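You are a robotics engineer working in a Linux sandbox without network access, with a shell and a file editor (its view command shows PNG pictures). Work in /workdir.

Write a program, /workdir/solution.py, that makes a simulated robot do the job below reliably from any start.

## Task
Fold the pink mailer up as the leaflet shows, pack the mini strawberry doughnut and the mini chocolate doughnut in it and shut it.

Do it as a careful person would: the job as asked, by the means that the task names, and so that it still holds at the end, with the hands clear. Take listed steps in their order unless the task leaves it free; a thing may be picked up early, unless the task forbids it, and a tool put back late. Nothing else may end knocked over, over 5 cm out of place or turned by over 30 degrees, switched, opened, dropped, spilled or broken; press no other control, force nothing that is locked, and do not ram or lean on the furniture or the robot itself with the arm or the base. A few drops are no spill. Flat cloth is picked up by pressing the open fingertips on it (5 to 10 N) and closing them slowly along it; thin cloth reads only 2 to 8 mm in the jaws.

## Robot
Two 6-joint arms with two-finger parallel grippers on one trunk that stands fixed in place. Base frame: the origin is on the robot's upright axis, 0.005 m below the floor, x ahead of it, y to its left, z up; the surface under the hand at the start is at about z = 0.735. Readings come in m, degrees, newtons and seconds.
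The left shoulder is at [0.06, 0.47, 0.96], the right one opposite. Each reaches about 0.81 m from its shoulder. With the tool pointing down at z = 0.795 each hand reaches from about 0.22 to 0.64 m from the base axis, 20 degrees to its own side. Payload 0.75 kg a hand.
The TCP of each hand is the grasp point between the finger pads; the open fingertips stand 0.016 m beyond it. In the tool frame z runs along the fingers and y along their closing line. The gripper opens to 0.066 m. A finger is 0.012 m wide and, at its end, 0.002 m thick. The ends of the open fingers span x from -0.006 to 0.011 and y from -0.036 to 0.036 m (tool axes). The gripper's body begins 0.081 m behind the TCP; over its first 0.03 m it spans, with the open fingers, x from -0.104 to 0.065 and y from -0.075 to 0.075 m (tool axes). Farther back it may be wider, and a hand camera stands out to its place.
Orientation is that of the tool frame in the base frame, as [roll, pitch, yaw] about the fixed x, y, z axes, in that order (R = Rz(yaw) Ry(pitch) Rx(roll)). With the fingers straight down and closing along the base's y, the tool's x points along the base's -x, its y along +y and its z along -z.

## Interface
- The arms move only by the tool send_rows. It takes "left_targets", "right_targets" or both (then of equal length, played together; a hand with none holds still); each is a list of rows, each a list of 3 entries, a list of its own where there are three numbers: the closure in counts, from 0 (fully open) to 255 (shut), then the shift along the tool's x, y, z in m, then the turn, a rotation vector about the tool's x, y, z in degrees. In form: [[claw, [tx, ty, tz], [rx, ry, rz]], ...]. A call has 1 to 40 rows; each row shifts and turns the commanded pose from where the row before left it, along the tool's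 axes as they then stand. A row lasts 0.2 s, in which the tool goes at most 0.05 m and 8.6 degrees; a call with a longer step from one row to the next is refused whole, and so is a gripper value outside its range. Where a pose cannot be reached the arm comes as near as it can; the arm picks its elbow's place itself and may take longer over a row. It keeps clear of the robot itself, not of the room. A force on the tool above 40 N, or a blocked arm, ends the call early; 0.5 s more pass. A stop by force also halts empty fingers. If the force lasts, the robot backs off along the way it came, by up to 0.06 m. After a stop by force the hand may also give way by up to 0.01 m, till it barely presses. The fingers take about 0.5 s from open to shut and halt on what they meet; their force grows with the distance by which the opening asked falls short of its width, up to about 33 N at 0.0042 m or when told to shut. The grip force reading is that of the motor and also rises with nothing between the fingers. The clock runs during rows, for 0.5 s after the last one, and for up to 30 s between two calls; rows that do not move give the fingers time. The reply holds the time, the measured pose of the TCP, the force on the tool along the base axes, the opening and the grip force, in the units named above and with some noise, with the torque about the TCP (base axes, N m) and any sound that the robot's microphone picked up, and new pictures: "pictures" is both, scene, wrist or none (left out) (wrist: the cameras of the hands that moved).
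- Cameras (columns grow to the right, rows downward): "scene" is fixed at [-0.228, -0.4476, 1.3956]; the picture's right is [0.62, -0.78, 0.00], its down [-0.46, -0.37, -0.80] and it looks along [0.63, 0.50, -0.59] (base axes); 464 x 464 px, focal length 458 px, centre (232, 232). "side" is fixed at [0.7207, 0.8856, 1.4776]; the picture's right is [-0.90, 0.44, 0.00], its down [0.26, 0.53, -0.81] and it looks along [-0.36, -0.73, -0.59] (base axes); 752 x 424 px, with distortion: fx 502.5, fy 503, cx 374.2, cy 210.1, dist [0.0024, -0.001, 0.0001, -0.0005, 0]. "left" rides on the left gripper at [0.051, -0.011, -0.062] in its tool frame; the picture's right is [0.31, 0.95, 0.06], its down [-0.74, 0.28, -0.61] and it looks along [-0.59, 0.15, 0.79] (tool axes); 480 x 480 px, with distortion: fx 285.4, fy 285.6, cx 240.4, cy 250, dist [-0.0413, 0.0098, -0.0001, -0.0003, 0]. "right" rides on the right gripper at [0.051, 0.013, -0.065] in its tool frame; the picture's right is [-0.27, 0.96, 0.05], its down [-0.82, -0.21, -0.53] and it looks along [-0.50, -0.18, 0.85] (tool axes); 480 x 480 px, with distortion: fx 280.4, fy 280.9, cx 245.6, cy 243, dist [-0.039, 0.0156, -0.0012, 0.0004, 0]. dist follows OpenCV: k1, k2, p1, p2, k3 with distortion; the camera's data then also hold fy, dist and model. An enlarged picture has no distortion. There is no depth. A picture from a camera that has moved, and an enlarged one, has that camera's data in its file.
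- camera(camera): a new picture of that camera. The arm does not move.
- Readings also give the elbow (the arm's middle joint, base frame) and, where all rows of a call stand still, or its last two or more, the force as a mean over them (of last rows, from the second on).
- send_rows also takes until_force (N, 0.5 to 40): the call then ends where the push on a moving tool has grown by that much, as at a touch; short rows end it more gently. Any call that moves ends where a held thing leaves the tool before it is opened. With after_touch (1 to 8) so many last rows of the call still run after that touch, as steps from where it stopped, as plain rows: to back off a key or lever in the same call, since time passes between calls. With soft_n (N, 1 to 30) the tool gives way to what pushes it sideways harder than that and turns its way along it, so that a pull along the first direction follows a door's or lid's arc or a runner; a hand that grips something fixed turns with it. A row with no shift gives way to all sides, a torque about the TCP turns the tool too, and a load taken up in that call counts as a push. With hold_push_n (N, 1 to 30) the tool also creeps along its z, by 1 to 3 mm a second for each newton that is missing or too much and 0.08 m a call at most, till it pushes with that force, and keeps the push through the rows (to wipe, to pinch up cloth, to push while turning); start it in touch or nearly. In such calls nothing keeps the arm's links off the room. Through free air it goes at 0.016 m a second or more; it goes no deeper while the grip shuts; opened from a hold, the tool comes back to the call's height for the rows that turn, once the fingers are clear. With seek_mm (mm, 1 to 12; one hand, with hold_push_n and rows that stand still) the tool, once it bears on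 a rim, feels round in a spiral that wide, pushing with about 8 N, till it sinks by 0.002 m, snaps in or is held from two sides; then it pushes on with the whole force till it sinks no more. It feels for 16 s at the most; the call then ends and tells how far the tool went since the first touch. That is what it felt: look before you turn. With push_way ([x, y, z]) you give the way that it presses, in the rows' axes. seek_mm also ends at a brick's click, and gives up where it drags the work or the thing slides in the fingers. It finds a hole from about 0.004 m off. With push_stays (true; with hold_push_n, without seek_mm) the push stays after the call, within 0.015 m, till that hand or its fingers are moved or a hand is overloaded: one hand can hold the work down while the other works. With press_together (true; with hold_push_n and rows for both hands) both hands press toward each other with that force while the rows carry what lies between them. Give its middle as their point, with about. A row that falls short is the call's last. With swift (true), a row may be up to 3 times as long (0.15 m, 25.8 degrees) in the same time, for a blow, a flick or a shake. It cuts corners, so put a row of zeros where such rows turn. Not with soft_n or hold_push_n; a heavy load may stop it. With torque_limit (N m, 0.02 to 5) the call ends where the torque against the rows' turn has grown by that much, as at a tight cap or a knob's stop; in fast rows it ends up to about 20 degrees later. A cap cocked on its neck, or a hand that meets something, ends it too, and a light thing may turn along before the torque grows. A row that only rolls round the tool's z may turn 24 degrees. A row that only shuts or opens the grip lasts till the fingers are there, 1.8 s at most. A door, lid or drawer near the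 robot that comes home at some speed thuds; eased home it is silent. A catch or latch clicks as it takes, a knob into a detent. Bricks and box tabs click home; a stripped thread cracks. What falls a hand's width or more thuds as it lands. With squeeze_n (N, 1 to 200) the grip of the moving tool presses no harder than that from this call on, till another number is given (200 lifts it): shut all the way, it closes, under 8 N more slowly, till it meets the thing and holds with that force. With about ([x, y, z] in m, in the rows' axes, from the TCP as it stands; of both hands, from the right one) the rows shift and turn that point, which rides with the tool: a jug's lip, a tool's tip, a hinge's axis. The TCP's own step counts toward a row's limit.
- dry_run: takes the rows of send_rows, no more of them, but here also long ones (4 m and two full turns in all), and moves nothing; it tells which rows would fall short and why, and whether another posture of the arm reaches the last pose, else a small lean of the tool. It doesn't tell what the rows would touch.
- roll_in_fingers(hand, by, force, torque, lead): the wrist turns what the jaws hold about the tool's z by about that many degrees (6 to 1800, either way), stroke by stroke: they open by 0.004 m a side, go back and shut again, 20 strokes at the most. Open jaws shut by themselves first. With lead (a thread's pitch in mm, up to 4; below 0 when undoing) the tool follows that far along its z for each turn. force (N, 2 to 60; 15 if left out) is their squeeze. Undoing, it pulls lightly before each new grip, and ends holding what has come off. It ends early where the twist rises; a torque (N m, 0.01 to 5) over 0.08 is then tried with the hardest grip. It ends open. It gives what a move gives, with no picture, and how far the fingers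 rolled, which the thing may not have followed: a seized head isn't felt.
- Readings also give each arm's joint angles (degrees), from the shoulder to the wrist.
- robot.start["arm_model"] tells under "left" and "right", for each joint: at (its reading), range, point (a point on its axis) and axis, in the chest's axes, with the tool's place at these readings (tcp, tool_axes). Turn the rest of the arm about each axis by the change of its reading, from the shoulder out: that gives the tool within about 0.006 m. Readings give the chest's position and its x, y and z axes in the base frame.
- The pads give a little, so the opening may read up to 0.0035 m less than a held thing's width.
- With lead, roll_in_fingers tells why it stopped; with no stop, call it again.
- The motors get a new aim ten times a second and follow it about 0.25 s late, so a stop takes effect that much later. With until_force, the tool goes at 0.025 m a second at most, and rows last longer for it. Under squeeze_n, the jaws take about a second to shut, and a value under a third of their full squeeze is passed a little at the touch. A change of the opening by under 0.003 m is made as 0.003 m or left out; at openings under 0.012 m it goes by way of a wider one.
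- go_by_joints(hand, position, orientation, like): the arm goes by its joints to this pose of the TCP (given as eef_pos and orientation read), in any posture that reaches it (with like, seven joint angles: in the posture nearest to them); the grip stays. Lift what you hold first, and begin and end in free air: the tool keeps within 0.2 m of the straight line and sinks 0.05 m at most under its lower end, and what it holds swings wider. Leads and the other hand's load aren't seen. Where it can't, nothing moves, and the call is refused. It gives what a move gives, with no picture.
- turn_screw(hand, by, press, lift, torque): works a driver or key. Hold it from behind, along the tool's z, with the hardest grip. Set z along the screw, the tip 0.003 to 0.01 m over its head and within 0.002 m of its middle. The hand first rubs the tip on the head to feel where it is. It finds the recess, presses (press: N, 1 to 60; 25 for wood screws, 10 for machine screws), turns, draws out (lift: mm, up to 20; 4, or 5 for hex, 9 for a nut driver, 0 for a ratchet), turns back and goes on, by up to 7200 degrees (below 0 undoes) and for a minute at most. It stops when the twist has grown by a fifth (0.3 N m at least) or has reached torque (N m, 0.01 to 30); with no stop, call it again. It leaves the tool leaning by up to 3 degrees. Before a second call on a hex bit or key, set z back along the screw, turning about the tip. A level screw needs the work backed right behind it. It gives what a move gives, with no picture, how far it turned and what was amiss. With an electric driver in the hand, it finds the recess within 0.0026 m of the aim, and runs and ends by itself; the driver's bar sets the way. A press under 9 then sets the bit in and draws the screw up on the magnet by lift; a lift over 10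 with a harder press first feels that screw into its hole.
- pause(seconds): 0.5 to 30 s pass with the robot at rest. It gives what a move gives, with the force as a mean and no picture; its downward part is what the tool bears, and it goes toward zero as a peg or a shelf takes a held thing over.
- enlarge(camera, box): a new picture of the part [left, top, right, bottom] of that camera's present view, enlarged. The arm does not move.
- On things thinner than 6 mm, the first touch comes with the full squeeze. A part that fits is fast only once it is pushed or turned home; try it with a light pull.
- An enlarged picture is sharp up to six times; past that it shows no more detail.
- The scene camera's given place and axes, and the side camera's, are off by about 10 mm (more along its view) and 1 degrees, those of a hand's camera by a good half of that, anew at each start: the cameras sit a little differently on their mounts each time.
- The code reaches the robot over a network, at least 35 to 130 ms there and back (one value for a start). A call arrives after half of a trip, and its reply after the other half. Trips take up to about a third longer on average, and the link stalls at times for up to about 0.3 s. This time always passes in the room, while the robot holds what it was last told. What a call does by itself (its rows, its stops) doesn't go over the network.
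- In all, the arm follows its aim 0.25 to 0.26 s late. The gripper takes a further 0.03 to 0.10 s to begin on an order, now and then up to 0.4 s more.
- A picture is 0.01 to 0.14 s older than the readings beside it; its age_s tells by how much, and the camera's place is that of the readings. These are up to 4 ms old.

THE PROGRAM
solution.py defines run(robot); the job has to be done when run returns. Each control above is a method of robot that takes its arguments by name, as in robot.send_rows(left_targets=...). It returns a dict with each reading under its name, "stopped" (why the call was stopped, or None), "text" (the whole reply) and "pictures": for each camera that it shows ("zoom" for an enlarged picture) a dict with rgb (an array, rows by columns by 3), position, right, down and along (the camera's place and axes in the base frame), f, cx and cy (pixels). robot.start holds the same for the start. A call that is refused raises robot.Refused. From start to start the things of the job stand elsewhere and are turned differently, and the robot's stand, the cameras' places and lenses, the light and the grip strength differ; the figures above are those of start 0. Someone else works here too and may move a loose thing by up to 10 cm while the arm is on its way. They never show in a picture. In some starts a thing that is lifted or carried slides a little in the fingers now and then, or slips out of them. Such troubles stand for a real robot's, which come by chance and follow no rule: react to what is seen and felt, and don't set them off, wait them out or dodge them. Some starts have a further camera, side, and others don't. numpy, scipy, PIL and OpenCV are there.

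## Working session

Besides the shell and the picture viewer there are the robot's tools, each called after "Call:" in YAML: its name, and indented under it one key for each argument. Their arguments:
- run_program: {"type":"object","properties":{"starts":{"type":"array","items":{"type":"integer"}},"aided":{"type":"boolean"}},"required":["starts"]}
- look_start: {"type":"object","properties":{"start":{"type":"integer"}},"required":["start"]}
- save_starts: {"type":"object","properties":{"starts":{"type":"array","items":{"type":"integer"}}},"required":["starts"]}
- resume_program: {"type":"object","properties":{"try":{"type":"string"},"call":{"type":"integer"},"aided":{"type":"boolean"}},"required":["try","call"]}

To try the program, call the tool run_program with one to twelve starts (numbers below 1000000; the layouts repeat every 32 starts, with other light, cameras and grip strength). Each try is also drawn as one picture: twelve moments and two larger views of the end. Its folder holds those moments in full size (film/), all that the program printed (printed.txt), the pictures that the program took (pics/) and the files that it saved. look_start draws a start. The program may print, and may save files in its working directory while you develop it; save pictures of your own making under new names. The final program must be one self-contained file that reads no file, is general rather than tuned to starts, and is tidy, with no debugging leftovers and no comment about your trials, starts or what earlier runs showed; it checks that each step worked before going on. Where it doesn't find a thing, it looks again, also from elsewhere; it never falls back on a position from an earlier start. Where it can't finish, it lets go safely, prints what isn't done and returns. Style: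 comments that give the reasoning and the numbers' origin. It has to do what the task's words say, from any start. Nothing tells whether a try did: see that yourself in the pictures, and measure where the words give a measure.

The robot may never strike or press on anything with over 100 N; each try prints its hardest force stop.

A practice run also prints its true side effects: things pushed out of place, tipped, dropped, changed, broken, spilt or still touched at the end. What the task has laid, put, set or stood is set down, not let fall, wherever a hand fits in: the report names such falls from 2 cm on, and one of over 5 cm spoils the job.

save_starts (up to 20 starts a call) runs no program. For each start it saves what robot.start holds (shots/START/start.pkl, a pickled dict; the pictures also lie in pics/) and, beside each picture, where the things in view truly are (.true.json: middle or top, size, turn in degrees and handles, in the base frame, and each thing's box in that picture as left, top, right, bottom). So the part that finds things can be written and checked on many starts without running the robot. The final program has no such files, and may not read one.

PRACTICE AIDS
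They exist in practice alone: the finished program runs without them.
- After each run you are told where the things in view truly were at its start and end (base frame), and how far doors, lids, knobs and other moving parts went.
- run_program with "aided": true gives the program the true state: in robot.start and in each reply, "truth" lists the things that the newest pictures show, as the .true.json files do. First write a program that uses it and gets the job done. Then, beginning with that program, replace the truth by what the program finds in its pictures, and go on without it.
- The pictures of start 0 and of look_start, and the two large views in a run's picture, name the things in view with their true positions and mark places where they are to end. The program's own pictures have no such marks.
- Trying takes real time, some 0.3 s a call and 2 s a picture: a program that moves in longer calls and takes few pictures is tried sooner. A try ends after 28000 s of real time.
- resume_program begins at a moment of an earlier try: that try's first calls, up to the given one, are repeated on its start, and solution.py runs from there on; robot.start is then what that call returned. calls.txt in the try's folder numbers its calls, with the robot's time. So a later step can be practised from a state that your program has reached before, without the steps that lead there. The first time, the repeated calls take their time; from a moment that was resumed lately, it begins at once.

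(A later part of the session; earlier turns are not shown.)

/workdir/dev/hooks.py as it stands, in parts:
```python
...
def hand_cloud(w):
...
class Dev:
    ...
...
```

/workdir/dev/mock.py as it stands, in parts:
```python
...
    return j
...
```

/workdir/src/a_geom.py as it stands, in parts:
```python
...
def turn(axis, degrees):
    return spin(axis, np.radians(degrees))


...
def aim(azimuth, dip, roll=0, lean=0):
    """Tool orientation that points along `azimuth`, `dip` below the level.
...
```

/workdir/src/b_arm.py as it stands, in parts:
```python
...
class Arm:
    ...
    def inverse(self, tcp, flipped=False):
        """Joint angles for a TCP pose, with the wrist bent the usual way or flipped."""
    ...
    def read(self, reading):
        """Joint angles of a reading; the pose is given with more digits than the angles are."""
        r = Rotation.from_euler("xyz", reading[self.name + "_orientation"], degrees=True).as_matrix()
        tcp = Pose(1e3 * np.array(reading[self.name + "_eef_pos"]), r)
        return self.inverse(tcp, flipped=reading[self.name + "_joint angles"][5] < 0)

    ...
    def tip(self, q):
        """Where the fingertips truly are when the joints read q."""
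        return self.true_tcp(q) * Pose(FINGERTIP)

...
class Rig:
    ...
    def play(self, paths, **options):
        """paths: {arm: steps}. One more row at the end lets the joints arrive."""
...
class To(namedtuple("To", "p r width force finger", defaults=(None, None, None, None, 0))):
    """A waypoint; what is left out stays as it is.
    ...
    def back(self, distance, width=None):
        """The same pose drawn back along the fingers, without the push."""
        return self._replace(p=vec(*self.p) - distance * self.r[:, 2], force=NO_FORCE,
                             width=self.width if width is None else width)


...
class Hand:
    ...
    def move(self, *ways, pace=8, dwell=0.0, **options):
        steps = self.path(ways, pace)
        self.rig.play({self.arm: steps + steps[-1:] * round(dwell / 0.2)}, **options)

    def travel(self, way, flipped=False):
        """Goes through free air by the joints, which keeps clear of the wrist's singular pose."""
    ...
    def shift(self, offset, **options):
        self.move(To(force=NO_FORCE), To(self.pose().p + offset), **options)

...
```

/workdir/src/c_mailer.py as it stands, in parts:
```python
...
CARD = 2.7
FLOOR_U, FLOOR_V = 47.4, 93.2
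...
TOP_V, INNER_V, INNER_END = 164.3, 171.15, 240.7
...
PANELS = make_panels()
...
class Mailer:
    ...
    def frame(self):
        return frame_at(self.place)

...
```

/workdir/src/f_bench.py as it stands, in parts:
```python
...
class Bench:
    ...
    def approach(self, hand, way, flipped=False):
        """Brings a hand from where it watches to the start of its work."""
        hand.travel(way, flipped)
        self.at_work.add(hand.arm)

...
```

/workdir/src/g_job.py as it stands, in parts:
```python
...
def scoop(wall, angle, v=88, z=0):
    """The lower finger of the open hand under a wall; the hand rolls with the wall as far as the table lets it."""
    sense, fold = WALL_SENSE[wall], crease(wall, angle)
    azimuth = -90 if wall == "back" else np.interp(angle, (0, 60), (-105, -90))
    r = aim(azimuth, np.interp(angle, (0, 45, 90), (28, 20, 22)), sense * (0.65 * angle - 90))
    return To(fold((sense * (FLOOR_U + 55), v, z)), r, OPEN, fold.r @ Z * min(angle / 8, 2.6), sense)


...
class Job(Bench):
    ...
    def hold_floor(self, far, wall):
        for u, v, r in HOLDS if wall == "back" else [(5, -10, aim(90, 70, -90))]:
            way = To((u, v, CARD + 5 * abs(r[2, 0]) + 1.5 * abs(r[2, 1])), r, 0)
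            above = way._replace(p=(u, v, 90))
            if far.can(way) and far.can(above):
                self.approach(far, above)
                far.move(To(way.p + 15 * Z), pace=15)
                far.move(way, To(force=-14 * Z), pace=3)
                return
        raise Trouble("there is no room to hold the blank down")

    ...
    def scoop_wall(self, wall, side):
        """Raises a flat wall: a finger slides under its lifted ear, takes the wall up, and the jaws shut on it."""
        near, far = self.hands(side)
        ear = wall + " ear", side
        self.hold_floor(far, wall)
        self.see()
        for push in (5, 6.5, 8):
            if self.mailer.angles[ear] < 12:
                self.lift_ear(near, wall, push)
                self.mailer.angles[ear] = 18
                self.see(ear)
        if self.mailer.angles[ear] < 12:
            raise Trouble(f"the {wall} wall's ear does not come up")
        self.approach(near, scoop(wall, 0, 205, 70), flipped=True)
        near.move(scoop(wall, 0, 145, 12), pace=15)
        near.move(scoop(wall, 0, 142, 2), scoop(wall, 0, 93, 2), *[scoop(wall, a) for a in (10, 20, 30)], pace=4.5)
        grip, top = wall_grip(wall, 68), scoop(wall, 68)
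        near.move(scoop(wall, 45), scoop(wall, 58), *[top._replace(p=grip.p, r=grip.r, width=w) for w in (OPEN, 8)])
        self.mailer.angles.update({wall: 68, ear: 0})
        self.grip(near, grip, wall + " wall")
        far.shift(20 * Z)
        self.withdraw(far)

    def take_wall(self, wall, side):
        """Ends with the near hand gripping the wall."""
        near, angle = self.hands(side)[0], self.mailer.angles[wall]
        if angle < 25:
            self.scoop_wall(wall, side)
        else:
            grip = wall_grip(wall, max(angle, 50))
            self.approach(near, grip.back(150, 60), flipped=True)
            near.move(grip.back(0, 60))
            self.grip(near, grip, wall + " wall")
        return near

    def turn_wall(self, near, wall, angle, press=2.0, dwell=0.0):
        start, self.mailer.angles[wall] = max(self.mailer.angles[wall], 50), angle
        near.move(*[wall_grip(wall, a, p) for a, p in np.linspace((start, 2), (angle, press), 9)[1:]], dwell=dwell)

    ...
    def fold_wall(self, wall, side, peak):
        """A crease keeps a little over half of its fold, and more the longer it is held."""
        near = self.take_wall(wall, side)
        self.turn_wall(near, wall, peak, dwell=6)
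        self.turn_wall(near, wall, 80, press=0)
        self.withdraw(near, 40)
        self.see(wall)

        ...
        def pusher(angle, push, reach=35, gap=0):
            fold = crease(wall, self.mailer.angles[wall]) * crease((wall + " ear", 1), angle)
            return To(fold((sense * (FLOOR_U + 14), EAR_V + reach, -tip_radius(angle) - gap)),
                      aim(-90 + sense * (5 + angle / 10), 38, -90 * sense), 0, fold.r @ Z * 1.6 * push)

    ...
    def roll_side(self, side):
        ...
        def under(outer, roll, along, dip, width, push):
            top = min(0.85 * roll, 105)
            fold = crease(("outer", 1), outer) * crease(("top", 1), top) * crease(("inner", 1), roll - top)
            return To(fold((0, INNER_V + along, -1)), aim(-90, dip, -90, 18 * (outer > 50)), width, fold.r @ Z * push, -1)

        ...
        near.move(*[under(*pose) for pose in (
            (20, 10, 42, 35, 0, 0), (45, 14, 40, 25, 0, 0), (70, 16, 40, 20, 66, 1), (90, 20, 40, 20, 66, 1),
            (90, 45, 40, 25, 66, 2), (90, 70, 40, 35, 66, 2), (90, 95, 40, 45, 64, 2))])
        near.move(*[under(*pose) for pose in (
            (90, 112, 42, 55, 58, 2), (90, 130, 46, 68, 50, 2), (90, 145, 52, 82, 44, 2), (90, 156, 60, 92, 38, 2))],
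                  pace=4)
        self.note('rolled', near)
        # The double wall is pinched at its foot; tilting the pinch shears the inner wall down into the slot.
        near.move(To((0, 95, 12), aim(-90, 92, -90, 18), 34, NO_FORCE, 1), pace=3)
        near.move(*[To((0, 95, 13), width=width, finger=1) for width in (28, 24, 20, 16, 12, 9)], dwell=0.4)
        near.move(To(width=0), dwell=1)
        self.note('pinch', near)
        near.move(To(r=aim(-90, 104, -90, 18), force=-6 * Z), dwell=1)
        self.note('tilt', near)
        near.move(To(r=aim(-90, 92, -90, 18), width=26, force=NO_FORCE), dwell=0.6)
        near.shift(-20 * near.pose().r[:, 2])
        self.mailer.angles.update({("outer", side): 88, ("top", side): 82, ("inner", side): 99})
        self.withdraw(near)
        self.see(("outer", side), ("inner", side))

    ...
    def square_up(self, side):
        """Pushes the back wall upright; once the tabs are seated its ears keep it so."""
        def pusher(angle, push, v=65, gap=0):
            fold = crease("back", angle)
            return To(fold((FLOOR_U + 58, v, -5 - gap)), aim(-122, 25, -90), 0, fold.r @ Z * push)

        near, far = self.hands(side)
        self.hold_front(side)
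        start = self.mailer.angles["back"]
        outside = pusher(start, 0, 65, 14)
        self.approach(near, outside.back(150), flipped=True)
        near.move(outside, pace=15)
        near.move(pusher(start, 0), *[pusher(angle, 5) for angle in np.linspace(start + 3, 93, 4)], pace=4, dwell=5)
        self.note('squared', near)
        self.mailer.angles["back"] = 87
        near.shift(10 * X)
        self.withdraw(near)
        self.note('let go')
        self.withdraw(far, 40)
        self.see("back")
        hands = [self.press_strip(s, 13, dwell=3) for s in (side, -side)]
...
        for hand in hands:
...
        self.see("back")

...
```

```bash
        self.mailer.angles.update({(name, s): 90 for name in ("outer", "top", "inner") for s in (1, -1)})
        for hand in hands:
            hand.shift((0, 10, 20))
            self.withdraw(hand)
        self.see("back")

    # ------------------------------------------------------------ doughnuts

    def pick(self, doughnut, lean):
        """Takes a doughnut by two flat sides of its pack, far more lightly than the 7 N that dent it."""
        arm = self.nearer_arm(doughnut.p)
        hand = self.hand_at(arm, doughnut.p)
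        first = (arm.side * doughnut.yaw + 45) % 90 - 45
        for yaw in (first, first + 90, first + 180, first + 270):
            r = turn(Z, yaw) @ aim(-90, 90, 90, lean)
            if hand.can(To(5 * Z, r)) and hand.can(To(100 * Z, r)):
                break
        else:
            raise Trouble("a doughnut is out of reach")
        self.approach(hand, To(100 * Z, r, OPEN))
        hand.move(To(45 * Z), pace=20)
        hand.move(To(5 * Z), pace=6)
        hand.move(To(width=0), dwell=2, squeeze_n=3)
        self.note('picked', hand)
        if hand.width() < 40:
            raise Trouble("the grip on a doughnut missed")
        return hand

    def set_down(self, hand):
        if hand.width() < 40:
            raise Trouble("a doughnut has slipped out")
        hand.move(To(width=min(OPEN, hand.width() + 9)), dwell=0.8)
        hand.move(To(), squeeze_n=200)
        hand.shift(-30 * hand.pose().r[:, 2])

    def put_aside(self, doughnut, spot):
        hand = self.pick(doughnut, 0)
        to = hand.from_base(Pose(spot)).p
        hand.move(To(16 * Z), To(to + 16 * Z), To(to + 5 * Z))
        self.set_down(hand)
        self.withdraw(hand)

    def pack(self, doughnut, v):
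        """The hand leans off the lid, and toward the middle as far as its tapering fingers need."""
        side = self.pick(doughnut, 15).arm.side
        hand, v = self.hands(side)[0], side * v
        tilt = 0.8 * (v - np.clip(v, -24, 24))
        hand.shift(85 * Z, pace=10)
        hand.move(To((-5, 210, 90)), To((-5, 190, 90), aim(-90, 90, 90, 15)), To((-5, 100, 90)),
                  To((0, v, 90), aim(-90, 90 + tilt, 90, 15)), pace=12)
        hand.move(To((0, v, CARD + 5 + 0.35 * abs(tilt))), pace=5)
        self.note('in', hand)
        self.set_down(hand)
        self.withdraw(hand)
        self.see()

    # ------------------------------------------------------------ lid

    def fold_wing(self, side, peak):
        def pusher(angle, push, reach=42, gap=0):
            fold = lid * crease(("wing", 1), angle)
            return To(fold((168, WING_V + reach, -tip_radius(angle) - gap)), aim(-85 + angle / 10, 15, -90), 0,
                      fold.r @ Z * 1.7 * push)

        near, far = self.hands(side)
        angles = self.mailer.angles
        # The far hand grips across the crease between lid and flap, which makes the two one stiff board.
        lid = lid_pose(angles["back"], angles["lid"])
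        grip = To(lid((197, -60, CARD / 2)), lid.r @ aim(140, 0, 90), 0)
        self.approach(far, grip.back(140, 40), flipped=True)
        far.move(grip.back(0, 40), pace=12)
        self.grip(far, grip._replace(force=-4 * Z), "lid")
        self.see()
        lid = lid_pose(angles["back"], angles["lid"])
        self.approach(near, pusher(0, 0, 130, 14))
        near.move(pusher(0, 0, 70, 12), pusher(0, 0, 42, 10), pace=15)
        angles["wing", side] = 95
        self.push_round(near, pusher, peak)
        self.withdraw(far, 40)
        self.see(("wing", side))

    def shut(self, side):
        def clamp(back, lid, flap, force=NO_FORCE):
            fold = lid_pose(back, lid) * crease("flap", flap)
            return To(fold((FLAP_U + 28, 70, CARD / 2)), fold.r @ aim(-80, 0, 90), 0, force)

        def on_lid(back, lid, gap=0, force=NO_FORCE):
            return To(lid_pose(back, lid)((FLAP_U - 14, -10, -3 - gap)), aim(90, 50, 90), 0, force)

        near, far = self.hands(side)
        angles = self.mailer.angles
        self.press_strip(-side, 12)
        self.see()
        back, lid, flap = (angles[name] for name in ("back", "lid", "flap"))
        grip = clamp(back, lid, flap)
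        self.approach(near, grip.back(120, 40))
        near.move(grip.back(0, 40), pace=12)
        self.grip(near, grip, "tuck flap")
        angles.update(lid=65, flap=100)
        near.move(*[clamp(back, lid, f) for f in np.linspace(flap, 100, 9)[1:]])
        self.note('folded', near)
        near.move(*[clamp(*pose) for pose in np.linspace((back, lid, 100), (84, 50, 106), 7)[1:]])
        self.note('above', near, zoom=1)
        near.move(clamp(84, 58, 106), clamp(84, 66, 105), clamp(86, 68, 103, (-2, 0, -3)), pace=4, dwell=3)
        self.note('in', near, zoom=1)
        far.shift((0, -10, 20))
        far.move(To((0, -120, 150)), pace=20)
        far.travel(on_lid(86, 67, 40))
        far.move(on_lid(86, 67, 5))
        far.move(on_lid(86, 68, 0, -2 * Z), pace=3)
        self.note('touch', far)
        near.move(To(force=NO_FORCE), To(near.pose().p + (-4, 0, 2), width=12), dwell=0.6)
        self.withdraw(near)
        self.note('out', far)
        far.move(on_lid(88, 88, 0, -2 * Z), on_lid(89, 91, 0, -4 * Z), pace=4)
        angles.update(back=89, lid=91, flap=90)
        self.note('down', far)
        self.press_strip(side, 12)
        far.move(on_lid(90, 92, 0, (-3, 0, -6)), dwell=6)
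        self.note('pressed', far)
        far.shift(40 * Z)
        self.withdraw(far)
        near.shift((0, 10, 20))
        self.withdraw(near)
        self.see("lid")


def tip_radius(angle):
    """From the middle of the shut fingertips to a panel that has turned about them: they are 10 by 2.6 mm."""
    return 5 * abs(np.cos(np.radians(angle))) + 1.3 * np.sin(np.radians(angle))
E
python3 - <<'E'
p='/workdir/src/e_find.py'; s=open(p).read()
a=s.index("def calibrate("); b=s.index("def yellowness(")
s=s[:a]+'''def calibrate(mailer, views):
    """Finds the arms' errors and the blank's place from views of it.

    The spreads follow the robot's description: the hands lie some mm and 2 to 6 degrees from
    where they are read, their cameras about 5 mm and half a degree from where they are given.
    """
    arms, matches = dict.fromkeys(view.arm for view in views), {}
    for view in views:
        fit(mailer, [view], unknowns(view.nudge, 15, 15, 15, 4, 4, 4), (45, 35, 25, 15))
    for arm in arms:
        learn_palette(mailer, [view for view in views if view.arm is arm])
    for view in views:
        found = fit(mailer, [view], unknowns(view.nudge, 15, 15, 15, 4, 4, 4), (25, 15, 8, 4, 3))
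        if support(mailer, [view]) > 0.7:
            matches.update(found)
        view.nudge[:] = 0
    if any(sum(view.arm is arm for view in matches) < 7 for arm in arms):
        raise Trouble("the flat blank is not seen well enough")
    free = unknowns(mailer.place, 30, 30, 15, 10)
    for arm in arms:
        for errors, spreads in ((arm.q_error, np.radians([0.7, 0.7, 0.7, 2, 1.3, 2])), (arm.base_error, (3, 3, 3)),
                                (arm.camera_error, (4, 4, 8, 0.4, 0.4, 0.4))):
            errors[:] = 0
            free += unknowns(errors, *spreads)
    for noise in (10, 2, 0.5):
        adjust(mailer, matches, free, noise, rounds=2)
    # One place explains all the views only if nobody has moved the blank between them.
    if sum(np.median(np.abs(misfit(mailer, view, edges))) > 1.5 for view, edges in matches.items()) > 2:
        raise Trouble("the views of the blank do not agree")
    for arm in arms:
        learn_palette(mailer, [view for view in matches if view.arm is arm])


def refit(mailer, views, unsure):
    """Lays the model on the views, where it was or else up to 100 mm away. Tells whether it fits."""
    def settle(shift, spread):
        trial = Mailer(mailer.place + (*shift, 0, 0))
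        trial.angles.update(mailer.angles)
        loose = unknowns(trial.place, spread, spread, 0, spread / 3) + [Unknown(trial.angles, k, 20) for k in unsure]
        firm = [Unknown(trial.angles, k, 3) for k in PANELS if k != "floor" and k not in unsure]
        climb(trial, views, loose)
        fit(trial, views, loose + firm, (14, 10, 7, 4, 3, 2))
        return support(trial, views), trial

    tries = [settle((0, 0), 10)]
    if tries[0][0] < 0.6:
        tries += [settle(80 * turn(Z, angle)[:2, 0], 30) for angle in range(0, 360, 60)]
    share, best = max(tries, key=lambda t: t[0])
    refit.share = share
    if share < 0.5:
        return False
    mailer.place[:] = best.place
    mailer.angles.update(best.angles)
    return True


'''+s[b:]
open(p,'w').write(s)
E
cp dev/hooks.py keep/hooks_old.py
python3 - <<'E'
p='/workdir/dev/hooks.py'; s=open(p).read()
a=s.index("CAL={"); b=s.index("TN={"); s=s[:a]+s[b:]
s=s.replace("HAND_BOXES","HBOX")
s=s.replace("[*m.centre[:2],y0]).x\n    m.centre[:2]=x[:2]; m.yaw=x[2]","[*m.place[:2],y0]).x\n    m.place[[0,1,3]]=x").replace("%(*m.centre[:2],m.yaw)","%tuple(m.place[[0,1,3]])")
a=s.index("class Dev:"); b=s.index("    play=s.rig.play;")
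s=s[:a]+'''def cp(m): n=Mailer(m.place); n.angles=dict(m.angles); return n
def pack_view(v): return (v.arm.side,v.raw)
class Dev:
    """mixin: logs truth beside vision, saves views"""
    RESCUE=True; QUIET=False
    def mock(s): return s.rig.robot.mock
    def aided(s): return not s.mock() and bool(s.rig.robot.T)
    def truth(s):
        px=s.rig.robot
        if not hasattr(s,'tm'): s.tm=Mailer(s.mailer.place); s.shown=dict.fromkeys(PANELS,0.); s.gauge=None
        if len(px.fresh)<4:
            for c in s.fixed: px.camera(camera=c)
        if sum('pink' in n for n in px.fresh)>=3: true_state(px,s.tm)
        if s.gauge is None: s.gauge=(s.mailer.place.copy(),s.tm.place.copy())
        m=cp(s.tm); G=frame_at(s.gauge[0])*frame_at(s.gauge[1]).inverse(); m.place=vec(*G(m.place[:3]),m.place[3]+s.gauge[0][3]-s.gauge[1][3]); return m
    def note(s,tag,*hands,zoom=None):
        if s.mock(): return
        px=s.rig.robot; H=['e%s w%.1f'%((h.measured().p-h.pose().p).round(),h.width()) for h in hands]
        if not s.aided() or s.QUIET: return log(' %s#%d'%(tag,px.n),*H)
        m=s.truth(); log(' %s#%d'%(tag,px.n),*H,'|',fmt(m,px,s.shown))
        s.shown.update({k:v for k,v in m.angles.items() if abs(v-s.shown[k])>=1.5})
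        if zoom: s.zoom(*([] if zoom==1 else zoom))
    def zoom(s,cams=('scene','side'),at=(0,0,60),hw=190):
        for cn in cams:
            if cn not in s.fixed or s.mock(): continue
            cam=s.fixed[cn]; d=s.mailer.frame()(at)/1e3-cam['position']; z=d@cam['along']
            c=np.array([d@cam['right']/z*cam['f']+cam['cx'],d@cam['down']/z*cam['f']+cam['cy']]); w=hw/1e3/z*cam['f']; H,W=cam['rgb'].shape[:2]
            s.rig.robot.enlarge(camera=cn,box=[max(0,c[0]-w),max(0,c[1]-w),min(W,c[0]+w),min(H,c[1]+w)])
    def picture(s,arm):
        r={**s.rig.reading,**s.rig.robot.camera(camera=arm.name)}; v=View(arm,r); s.taken.append((arm.side,r)); return v
    def dump(s,kind,**kw):
        arms={k:dict(a.__dict__,now=tuple(a.now)) for k,a in s.rig.arms.items()}; L=s.rig.leaflet
        pickle.dump(dict(kw,arms=arms,views=s.taken,leaflet=L and L.__dict__,result=s.mailer and s.mailer.__dict__,at_work=[a.side for a in s.at_work]),open('%s_%04d.pkl'%(kind,s.rig.robot.n),'wb')); s.taken=[]
    def find_and_calibrate(s,*a):
        try: r=super().find_and_calibrate(*a)
        finally: s.dump('cal')
        L=s.rig.leaflet; log('cal',s.mailer.place,'leaflet',L and (L.p.round(),np.degrees(np.arctan2(L.r[1,0],L.r[0,0])).round()))
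        if s.aided(): s.truth()
        return r
    def look_at_doughnut(s,near):
        d=super().look_at_doughnut(near); s.dump('nut',near=near,found=d and tuple(d)); log('nut',near[:2].round(),d and (d.p[:2].round(),d.yaw)); return d
    def see(s,*unsure,**kw):
        if s.mock():
            for a in s.rig.arms.values():
                if a not in s.at_work: s.watch(a)
            return
        import sys; tag=sys._getframe(1).f_code.co_name; px=s.rig.robot; prior=cp(s.mailer); s.taken=[]; err=None
        try: super().see(*unsure,**kw)
        except Trouble as e: err=e
        t=s.truth() if s.aided() else None; fresh=[k for n,k in TN.items() if 'pink mailer '+n in px.fresh]
        s.dump('see',prior=prior.__dict__,unsure=unsure,kw=kw,truth=t and t.__dict__,fresh=fresh,tag=tag)
        if t:
            d=(s.mailer.place-t.place)[[0,1,3]]; da={k:s.mailer.angles[k]-t.angles[k] for k in fresh}
            log('%s#%d %.2f'%(tag,px.n,refit.share),fmt(t,px,s.shown),'ERR',d if abs(d).max()>1.2 else '',*['%s%+.0f'%(short(k),v) for k,v in da.items() if abs(v)>(4 if k[0] not in('top','inner') else 15)])
            s.shown.update({k:v for k,v in t.angles.items() if abs(v-s.shown[k])>=1.5})
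            if s.RESCUE:
                if err or abs(d).max()>3: s.mailer.place[:]=t.place; log('  RESCUED')
                s.mailer.angles.update({k:t.angles[k] for k,v in da.items() if abs(v)>4}); return
        else: log('%s#%d %.2f'%(tag,px.n,refit.share),fmt(s.mailer,None,getattr(s,'shown',None)),*['%s=%.0f'%(short(k),s.mailer.angles[k]) for k in unsure if 0]); s.shown=dict(s.mailer.angles)
        if err: raise err
    def save(s,name):
        px=s.rig.robot
        if s.mock(): return
        d=dict(s.__dict__,taken=[],at_work=[a.side for a in s.at_work]); d['rig']=({k:dict(a.__dict__,now=tuple(a.now)) for k,a in s.rig.arms.items()},s.rig.leaflet and s.rig.leaflet.__dict__)
        for k in('mailer','tm'):
            if k in d: d[k]=d[k].__dict__
        if 'doughnuts' in d: d['doughnuts']=[tuple(x) for x in d['doughnuts']]
        pickle.dump((d,px.n,px.T),open(name+'.pkl','wb')); log('SAVED',name,px.n)
def make_job(robot,state=None):
    mock=type(robot).__name__=='Mock'; px=robot if mock else Proxy(robot); px.mock=mock
    s=type('J',(Dev,Job),{})(px); s.taken=[]
    if state:
        d,px.n,px.T=pickle.load(open('/workdir/runs/'+state+'.pkl','rb')); px.fresh=set(); arms,L=d.pop('rig'); s.rig.leaflet=L and Pose(**L)
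        for k,a in arms.items(): s.rig.arms[k].__dict__.update(a,now=Step(*a['now']))
        for k in('mailer','tm'):
            if k in d: m=Mailer((0,0,0,0)); m.__dict__.update(d[k]); d[k]=m
        if 'doughnuts' in d: d['doughnuts']=[Doughnut(*x) for x in d['doughnuts']]
        d['at_work']={s.rig.arms[k] for k in d['at_work']}; s.__dict__.update(d)
    else: s.fixed={k:v for k,v in robot.start['pictures'].items() if k in('scene','side')}
    if not mock or not robot.check: return s
'''+s[b:]
s=s.replace("s.mailer.centre[2]","s.mailer.place[2]").replace("('move','travel','shift','checked_sync')","('move','travel','shift','checked_sync','approach','watch','withdraw','see')")
s=s.replace("def dev_run(fn,robot,start,state=None):\n    try: fn(make_job(robot,start,state))","def dev_run(fn,robot,state=None):\n    try: fn(make_job(robot,state))")
open(p,'w').write(s)
E
cat > dev/mock.py <<'E'
exec(open('/workdir/dev/env.py').read()); exec(compile(open('/workdir/dev/hooks.py').read(),'hooks','exec')); _out.append(sys.stdout)
class Mock:
    Refused=RuntimeError
    def __init__(s,start=12,check=True): s.start=pickle.load(open(f'/workdir/shots/{start}/start.pkl','rb')); s.check=check; s.rows=0
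    def send_rows(s,**kw):
        for k in('left_targets','right_targets'):
            for r in kw.get(k,[]):
                s.rows+=1
                if np.linalg.norm(r[1])>.05 or np.linalg.norm(r[2])>8.6: raise RuntimeError('long row %s'%r)
        return s.start
    def go_by_joints(s,**kw): return s.start
def where(e): return '<'.join('%s:%d'%(f.name,f.lineno) for f in traceback.extract_tb(e.__traceback__)[:0:-1] if 'g_job' in f.filename or 'f_bench' in f.filename or 'h_' in f.filename)+' '+str(e)
def mock_job(place,start=12,check=True):
    j=make_job(Mock(start,check)); j.mailer=Mailer(place)
    for a in j.rig.arms.values(): j.watch(a)
    return j
def steps(j,s):
    A=j.mailer.angles; F=j.mailer.frame
    return [lambda:j.fold_wall('front',s,137),lambda:j.fold_wall('back',s,137),lambda:A.update(back=70),
      *[lambda w=w,k=k:j.fold_ear(w,k,156) for k in(s,-s) for w in('back','front')],lambda:j.roll_side(-s),lambda:j.roll_side(s),lambda:j.square_up(s),
      lambda:j.pack(Doughnut(F()((120,280,0)),20),-38),lambda:j.pack(Doughnut(F()((120,-280,0)),40),28),lambda:j.fold_wing(s,163),lambda:j.fold_wing(-s,163),lambda:j.shut(s)]
def try_steps(j,S):
    bad=[]
    for f in S:
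        try: f()
        except (Trouble,RuntimeError) as e:
            bad.append(where(e)); j.at_work.clear(); r=j.rig.robot.send_rows; j.rig.robot.send_rows=lambda **k:j.rig.robot.start; o=_out[0]; _out[0]=open('/dev/null','w')
            for a in j.rig.arms.values(): j.watch(a)
            j.rig.robot.send_rows=r; _out[0]=o
    return bad
E
cat > dev/mk <<'E'
#!/bin/sh
# stdin = experiment; builds solution.py with dev hooks
cd /workdir; cat src/[a-y]_*.py dev/hooks.py - > solution.py; python3 -c "import ast;ast.parse(open('solution.py').read())"
E
cat > /tmp/a.py <<'E'
exec(open('/workdir/dev/mock.py').read())
j=mock_job((350,0,720,0)); t0=time.time()
print(*try_steps(j,[lambda:j.bring_to(vec(365,0,720,0),1)]+steps(j,1)),sep='\n'); print(j.rig.robot.rows,time.time()-t0)
E
python3 /tmp/a.py | sed 's/  */ /g'
```

```text
!! scoop_wall:87 right card 4 lid/cam
!! scoop_wall:81 left platform 10 brk
!! scoop_wall:82 left platform 10 brk
!! turn_wall:104 left table 3 rail
!! turn_wall:104 left table 3 rail
!! roll_side:187 right singular 8 
!! roll_side:187 left singular 8 
!! square_up:223 left card 1 Lw/cam
!! square_up:224 left card 0 Lw/rail
!! square_up:227 left card 2 Lw/cam
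!! square_up:228 left card 2 Lw/cam
pack:281 the right hand cannot reach [ 402. -233. 810.] (joints [ 34. 17. 118. 3. 30. 171.])
2994 33.26135206222534
```

```bash
cd /workdir && cat > dev/sub.py <<'E'
def sub(f,*pairs):
    p='/workdir/'+f; s=open(p).read()
    for a,b in zip(pairs[::2],pairs[1::2]):
        if s.count(a)!=1: print('!!!! count',s.count(a),a[:70]); continue
        s=s.replace(a,b)
    open(p,'w').write(s)
def cut(f,a,b,new):
    p='/workdir/'+f; s=open(p).read(); i=s.index(a); k=s.index(b,i+1) if b else len(s); open(p,'w').write(s[:i]+new+s[k:])
E
python3 - <<'E'
exec(open('dev/sub.py').read())
sub('src/g_job.py','[(5, -10, aim(90, 70, -90))]','[(0, -10, aim(90, 70, -90))]','(-105, -90))','(-115, -90))','aim(-122, 25, -90)','aim(-122, 22)',
'self.approach(near, scoop(wall, 0, 205, 70), flipped=True)','self.approach(near, scoop(wall, 0, 145, 40).back(70), flipped=True)',
'''        hand.move(To((-5, 210, 90)), To((-5, 190, 90), aim(-90, 90, 90, 15)), To((-5, 100, 90)),
''','''        hand.move(To((0, 250, 90)), To((-5, 220, 90), turn(Z, 35) @ aim(-90, 90, 90, 15)), To((-20, 130, 90)),
''')
E
cat > /tmp/a.py <<'E'
exec(open('/workdir/dev/mock.py').read())
j=mock_job((350,0,720,0)); A=j.mailer.angles; A.update({k:90 for k in PANELS if k not in('floor','lid','flap') and k[0]!='wing'},back=70)
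print(*try_steps(j,steps(j,1)[9:12]),sep='\n')
for pl in[(335,0,0),(325,0,0),(390,0,0),(350,50,0),(350,90,0),(380,60,0),(360,0,12),(360,50,12),(360,50,-12),(360,0,22)]:
    j=mock_job((pl[0],pl[1],720,pl[2]),check=False); j.mailer.angles['back']=50; s=-1 if pl[2]>0 else 1
    print(pl,*try_steps(j,steps(j,s)),sep='\n   ')
E
time python3 /tmp/a.py | sed 's/  */ /g; s/\. / /g; s/ hand cannot reach//'
```

```text
!! square_up:224 left card 0 Lw/rail
pack:281 the right [ 372 -255 810.] (joints [ 34 12 126 4 27 170.])
(335, 0, 0)
 scoop_wall:82<take_wall:94<fold_wall:118 the left hand has no room at [226 130 758.]
 approach:73<hold_front:138<fold_ear:158 the right hand has no room at [ 145 -111 721.]
 approach:73<hold_front:138<fold_ear:158 the right hand has no room at [ 145 -111 721.]
 approach:73<hold_front:138<fold_ear:158 the left hand has no room at [145 111 721.]
 approach:73<hold_front:138<fold_ear:158 the left hand has no room at [145 111 721.]
 approach:73<hold_front:138<roll_side:174 the left hand has no room at [145 111 721.]
 approach:73<hold_front:138<roll_side:174 the right hand has no room at [ 145 -111 721.]
 approach:73<hold_front:138<square_up:219 the right hand has no room at [ 145 -111 721.]
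 pack:281 the right [ 368 -258 810.] (joints [ 34 11 127 4 27 170.])
(325, 0, 0)
 scoop_wall:81<take_wall:94<fold_wall:118 the left hand has no room at [220 140 771.]
 approach:73<hold_front:138<fold_ear:158 the right hand has no room at [ 135 -111 721.]
 approach:73<hold_front:138<fold_ear:158 the right hand has no room at [ 135 -111 721.]
 approach:73<hold_front:138<fold_ear:158 the left hand has no room at [135 111 721.]
 approach:73<hold_front:138<fold_ear:158 the left hand has no room at [135 111 721.]
 approach:73<hold_front:138<roll_side:174 the left hand has no room at [135 111 721.]
 approach:73<hold_front:138<roll_side:174 the right hand has no room at [ 135 -111 721.]
 approach:73<hold_front:138<square_up:219 the right hand has no room at [ 135 -111 721.]
 pack:281 the right [ 358 -258 810.] (joints [ 35 10 129 3 26 172.])
(390, 0, 0)
 approach:73<square_up:222 the left [550 183 825.] (joints [ -11 83 12 115 -107 -77.])
 pack:281 the right [ 390 -248 810.] (joints [ 34 15 122 1 29 178.])
(350, 50, 0)
 roll_side:187 the left wrist would have to flip over
 approach:73<square_up:222 the left [510 233 825.] (joints [ -7 62 55 121 -100 -55.])
 pack:281 the right [ 426 -219 810.] (joints [ 34 21 111 3 33 171.])
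(350, 90, 0)
 roll_side:187 the left wrist would have to flip over
 approach:73<square_up:222 the left [510 273 825.] (joints [ -3 62 57 124 -103 -52.])
 pack:281 the right [347 95 810.] (joints [ 68 73 12 -13 88 -108.])
(380, 60, 0)
 approach:73<square_up:222 the left [540 243 825.] (joints [ -6 71 37 120 -106 -62.])
 pack:281 the right [ 456 -209 810.] (joints [ 32 25 103 3 37 170.])
(360, 0, 12)
 approach:73<take_wall:97<fold_wall:118 the right [ 531 -180 820.] (joints [ 12 72 37 -117 -100 109.])
 fold_ear:161 the left hand has no room at [252 191 785.]
 roll_side:187 the left [350 70 762.] (joints [ -54 31 118 -178 8 118.])
 approach:73<square_up:222 the right [ 555 -146 825.] (joints [ 16 83 12 -117 -114 74.])
 pack:281 the right [ 411 -242 810.] (joints [ 33 17 117 1 30 176.])
 approach:73<fold_wing:302 the right [ 523 -119 963.] (joints [ 23 63 12 -134 -108 122.])
(360, 50, 12)
 approach:73<take_wall:97<fold_wall:118 the right [ 531 -130 820.] (joints [ 16 79 23 -114 -99 117.])
 fold_ear:161 the left hand has no room at [252 241 785.]
 roll_side:187 the left [349 121 760.] (joints [ -50 27 125 -178 7 121.])
 approach:73<square_up:222 the right [555 -96 825.] (joints [ 20 83 12 -116 -110 76.])
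 pack:281 the right [ 468 -197 810.] (joints [ 33 28 99 3 38 171.])
 approach:73<fold_wing:302 the right [523 -69 963.] (joints [ 27 64 12 -134 -105 124.])
(360, 50, -12)
 approach:73<take_wall:97<fold_wall:118 the left [531 230 820.] (joints [ -7 69 43 119 -103 -104.])
 fold_ear:161 the right hand has no room at [ 252 -141 785.]
 roll_side:187 the right [352 -19 768.] (joints [ 56 35 112 170 11 -108.])
 approach:73<square_up:222 the left [555 196 825.] (joints [ -12 83 12 118 -117 -72.])
 pack:281 the right [ 399 -239 810.] (joints [ 33 16 119 3 30 171.])
 approach:73<fold_wing:302 the left [523 169 963.] (joints [ -18 54 30 136 -106 -112.])
(360, 0, 22)
 approach:73<take_wall:97<fold_wall:118 the right [ 560 -147 820.] (joints [ 15 84 12 -115 -112 118.])
 hold_front:141<fold_ear:158 the left wrist would have to flip over
 hold_front:141<fold_ear:158 the left wrist would have to flip over
 approach:73<fold_ear:160 the left hand has no room at [212 188 805.]
 roll_side:177 the left hand has no room at [253 237 776.]
 approach:73<square_up:222 the right [ 577 -110 825.] (joints [ 20 83 12 -118 -119 71.])
 pack:281 the right [ 452 -229 810.] (joints [ 31 23 107 2 35 174.])
 approach:73<fold_wing:302 the right [542 -88 963.] (joints [ 25 65 12 -135 -113 115.])
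 approach:73<shut:328 the right [ 528 -135 881.] (joints [14 69 54 95 99 77.])
real	0m32.585s
user	0m31.967s
sys	0m0.633s
```

```bash
cd /workdir && python3 - <<'E'
exec(open('dev/sub.py').read())
sub('src/g_job.py','aim(-122, 22)','aim(-108, 17, -90)','def pusher(angle, push, v=65, gap=0):','def pusher(angle, push, gap=0):','(FLOOR_U + 58, v, -5 - gap)','(FLOOR_U + 60, 78, -5 - gap)',
'pusher(start, 0, 65, 14)','pusher(start, 0, 8)','outside.back(150)','outside.back(100)','grip.back(150, 60)','grip.back(110, 60)','grip.back(140, 40)','grip.back(110, 40)',
'''        hand.shift(85 * Z, pace=10)
        hand.move(To((0, 250, 90)), To((-5, 220, 90), turn(Z, 35) @ aim(-90, 90, 90, 15)), To((-20, 130, 90)),
                  To((0, v, 90), aim(-90, 90 + tilt, 90, 15)), pace=12)
''','''        hand.shift(20 * Z)
        hand.travel(To((-10, 250, 25), turn(Z, 15) @ aim(-90, 90, 90, 15)))
        hand.move(To((-20, 170, 90)), To((-20, 100, 90)), To((-2, v, 90), aim(-90, 90 + tilt, 90, 15)), pace=12)
''','To((0, v, CARD + 5','To((-2, v, CARD + 5',
'fold((0, INNER_V + along, -1)), aim(-90, dip, -90, 18 * (outer > 50))','fold((-10, INNER_V + along, -1)), aim(-90, dip, -90, 5)',
'To((0, 95, 12), aim(-90, 92, -90, 18)','To((-10, 95, 12), aim(-90, 92, -90, 5)','To((0, 95, 13)','To((-10, 95, 13)','aim(-90, 104, -90, 18)','aim(-90, 104, -90, 5)','aim(-90, 92, -90, 18), width=26','aim(-90, 92, -90, 5), width=26',
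'self.turn_wall(near, wall, 80, press=0)','self.turn_wall(near, wall, 80 if wall == "front" else 64, press=0)')
sub('dev/mock.py','20),-38)','20),38)','40),28)','40),-28)','back=70','back=68')
E
cat > /tmp/a.py <<'E'
exec(open('/workdir/dev/mock.py').read())
for pl in[(345,0,0),(375,0,0),(352,50,0),(352,70,0),(352,50,6),(352,50,-6)]:
  for s in (1,-1)[:1+(pl[1]!=0)]:
    j=mock_job((pl[0],pl[1],720,pl[2]),check=False); j.mailer.angles['back']=50
    print(pl,s,*try_steps(j,steps(j,s))[:3],sep='\n   ')
E
cat > /tmp/b.py <<'E'
exec(open('/workdir/dev/mock.py').read())
j=mock_job((352,0,720,0)); j.mailer.angles['back']=50; P=[]; play=j.rig.play
def rec(paths,**k):
    for a,p in paths.items():
        for st in p: W=j.mailer.frame().inverse()(a.tip(st.q)(hand_cloud(st.width)[0])); P.append(W[W[:,2]<38])
    return play(paths,**k)
j.rig.play=rec; S=steps(j,1)
def prof(tag):
    W=np.vstack(P); W[:,1]=abs(W[:,1]); P.clear(); o=[]
    for u in range(-160,221,20):
        k=abs(W[:,0]-u)<30; o.append('%d:%d'%(u,(W[k,1]+np.sqrt(900-(W[k,0]-u)**2)).max()) if k.any() else '')
    print(tag,*o)
for t,a,b in(('front',0,1),('back',1,3),('ears',3,7),('roll',7,9),('square',9,10),('pack',10,12)): print(*try_steps(j,S[a:b])); prof(t)
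print(*try_steps(j,S[12:]))
j.mailer.angles=dict.fromkeys(PANELS,0.); P.clear(); j.scoop_wall('back',1); prof('scoop')
E
(python3 /tmp/a.py > /tmp/a.txt &  python3 /tmp/b.py > /tmp/b.txt; wait); cat /tmp/a.txt /tmp/b.txt | sed 's/  */ /g; s/\. / /g; s/ hand cannot reach//' | grep .
```

```text
(345, 0, 0)
 1
(375, 0, 0)
 1
(352, 50, 0)
 1
(352, 50, 0)
 -1
(352, 70, 0)
 1
(352, 70, 0)
 -1
(352, 50, 6)
 1
 scoop_wall:81<take_wall:94<fold_wall:118 the left hand has no room at [233 179 771.]
 approach:73<hold_front:138<fold_ear:158 the right hand has no room at [175 -80 721.]
 approach:73<hold_front:138<fold_ear:158 the right hand has no room at [175 -80 721.]
(352, 50, 6)
 -1
 fold_ear:161 the left hand has no room at [264 252 785.]
(352, 50, -6)
 1
 fold_ear:161 the right hand has no room at [ 264 -152 785.]
(352, 50, -6)
 -1
 scoop_wall:81<take_wall:94<fold_wall:118 the right hand has no room at [233 -79 771.]
 approach:73<hold_front:138<fold_ear:158 the left hand has no room at [175 180 721.]
 approach:73<hold_front:138<fold_ear:158 the left hand has no room at [175 180 721.]
!! rec:6 left platform 12 brk
!! rec:6 left card 0 Lfe/fing22
!! rec:6 left platform 13 brk
!! rec:6 left platform 14 rail
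!! rec:6 left card 0 Lfe/fing22
!! rec:6 left table 3 rail
!! rec:6 left card 0 Lfe/fing22
!! rec:6 left card 0 Lfe/fing40
front -140:206 -120:241 -100:284 -80:304 -60:303 -40:294 -20:285 0:270 20:222 40:231 60:226 80:226 100:215 120:201 
!! rec:6 left card 0 Lbe/fing34
!! rec:6 left table 3 rail
!! rec:6 left card 0 Lbe/fing22
!! rec:6 left card 0 Lw/fing64
back -120:206 -100:220 -80:231 -60:231 -40:236 -20:227 0:224 20:223 40:211 60:217 80:240 100:254 120:251 140:238 160:250 180:253 200:240 
!! rec:6 right card 0 front/fing22
!! rec:6 right card 0 front/fing22
!! rec:6 left card 5 Lbe/fing22
!! rec:6 left card 0 Lbe/fing40
!! rec:6 left card 0 Lbe/fing40
!! rec:6 left card 2 Lfe/fing22
!! rec:6 left card 0 Lfe/fing40
!! rec:6 left card 0 Lfe/fing40
!! rec:6 right card 0 front/fing22
!! rec:6 left card 0 front/fing28
!! rec:6 left card 0 front/fing28
!! rec:6 right card 5 Rbe/fing22
!! rec:6 right card 0 Rbe/fing40
!! rec:6 right card 0 Rbe/fing40
!! rec:6 right card 2 Rfe/fing22
!! rec:6 right card 0 Rfe/fing40
!! rec:6 right card 0 Rfe/fing40
ears -100:330 -80:337 -60:336 -40:334 -20:331 0:298 20:340 40:344 60:345 80:347 100:343 
!! rec:6 left card 0 front/fing28
!! rec:6 left card 0 front/fing28
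!! rec:6 right card 3 Rfe/fing58
!! rec:6 right card 3 Rfe/fing58
!! rec:6 right card 0 Rfe/fing22
!! rec:6 right card 3 Rfe/fing22
!! rec:6 right card 3 Rfe/fing58
!! rec:6 right card 6 Ro/fing40
!! rec:6 right card 6 Rt/fing28
!! rec:6 left card 0 front/fing28
!! rec:6 right card 0 front/fing28
!! rec:6 right card 0 front/fing28
!! rec:6 right card 0 front/fing28
!! rec:6 right card 0 front/fing28
!! rec:6 left card 3 Lfe/fing58
!! rec:6 left card 3 Lfe/fing58
!! rec:6 left card 0 Lfe/fing22
!! rec:6 left card 3 Lfe/fing22
!! rec:6 left card 3 Lfe/fing58
!! rec:6 left card 6 Lo/fing40
!! rec:6 left card 6 Lt/fing28
roll -60:398 -40:414 -20:415 0:415 20:415 40:404 
!! rec:6 left card 1 Lw/fing40
!! rec:6 left card 0 Lw/fing52
!! rec:6 left card 3 Lw/fing70
!! rec:6 left card 3 Lw/fing70
!! rec:6 right card 0 front/fing28
!! rec:6 left card 1 Lw/fing64
!! rec:6 left card 0 Lw/fing64
!! rec:6 right card 1 Rw/fing64
!! rec:6 right card 0 Rw/fing64
!! rec:6 left card 1 Lw/fing64
!! rec:6 left card 4 Lw/fing58
!! rec:6 right card 1 Rw/fing64
!! rec:6 right card 4 Rw/fing58
square -40:258 -20:262 0:262 20:262 40:258 60:248 80:279 100:300 120:315 140:313 160:307 180:300 200:286 
!! rec:6 left card 4 front/fing82
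!! rec:6 left card 4 front/fing82
!! rec:6 left card 4 front/fing82
!! rec:6 right card 5 front/fing76
!! rec:6 right card 2 Rt/fing70
!! rec:6 right card 2 Rt/fing70
!! rec:6 right card 2 Rt/fing70
pack -40:278 -20:287 0:295 20:299 40:299 60:336 80:347 100:352 120:357 140:360 160:347 180:324 
!! rec:6 right card 0 flap/fing22
!! rec:6 left card 3 Lw/fing22
!! rec:6 left card 0 Lw/fing40
!! rec:6 left card 0 Lw/fing34
!! rec:6 left card 0 flap/fing22
!! rec:6 right card 3 Rw/fing22
!! rec:6 right card 0 Rw/fing40
!! rec:6 right card 0 Rw/fing34
!! rec:6 left card 4 Lt/fing22
!! rec:6 left card 4 Lt/fing22
!! rec:6 left card 4 Lt/fing22
!! rec:6 right card 0 lid/fing22
!! rec:6 left card 0 Lbe/fing28
!! rec:6 left card 0 Lw/fing22
!! rec:6 right card 3 back/cam
scoop -40:57 -20:64 0:68 20:68 40:199 60:299 80:306 100:306 120:306 140:304 160:253 
```

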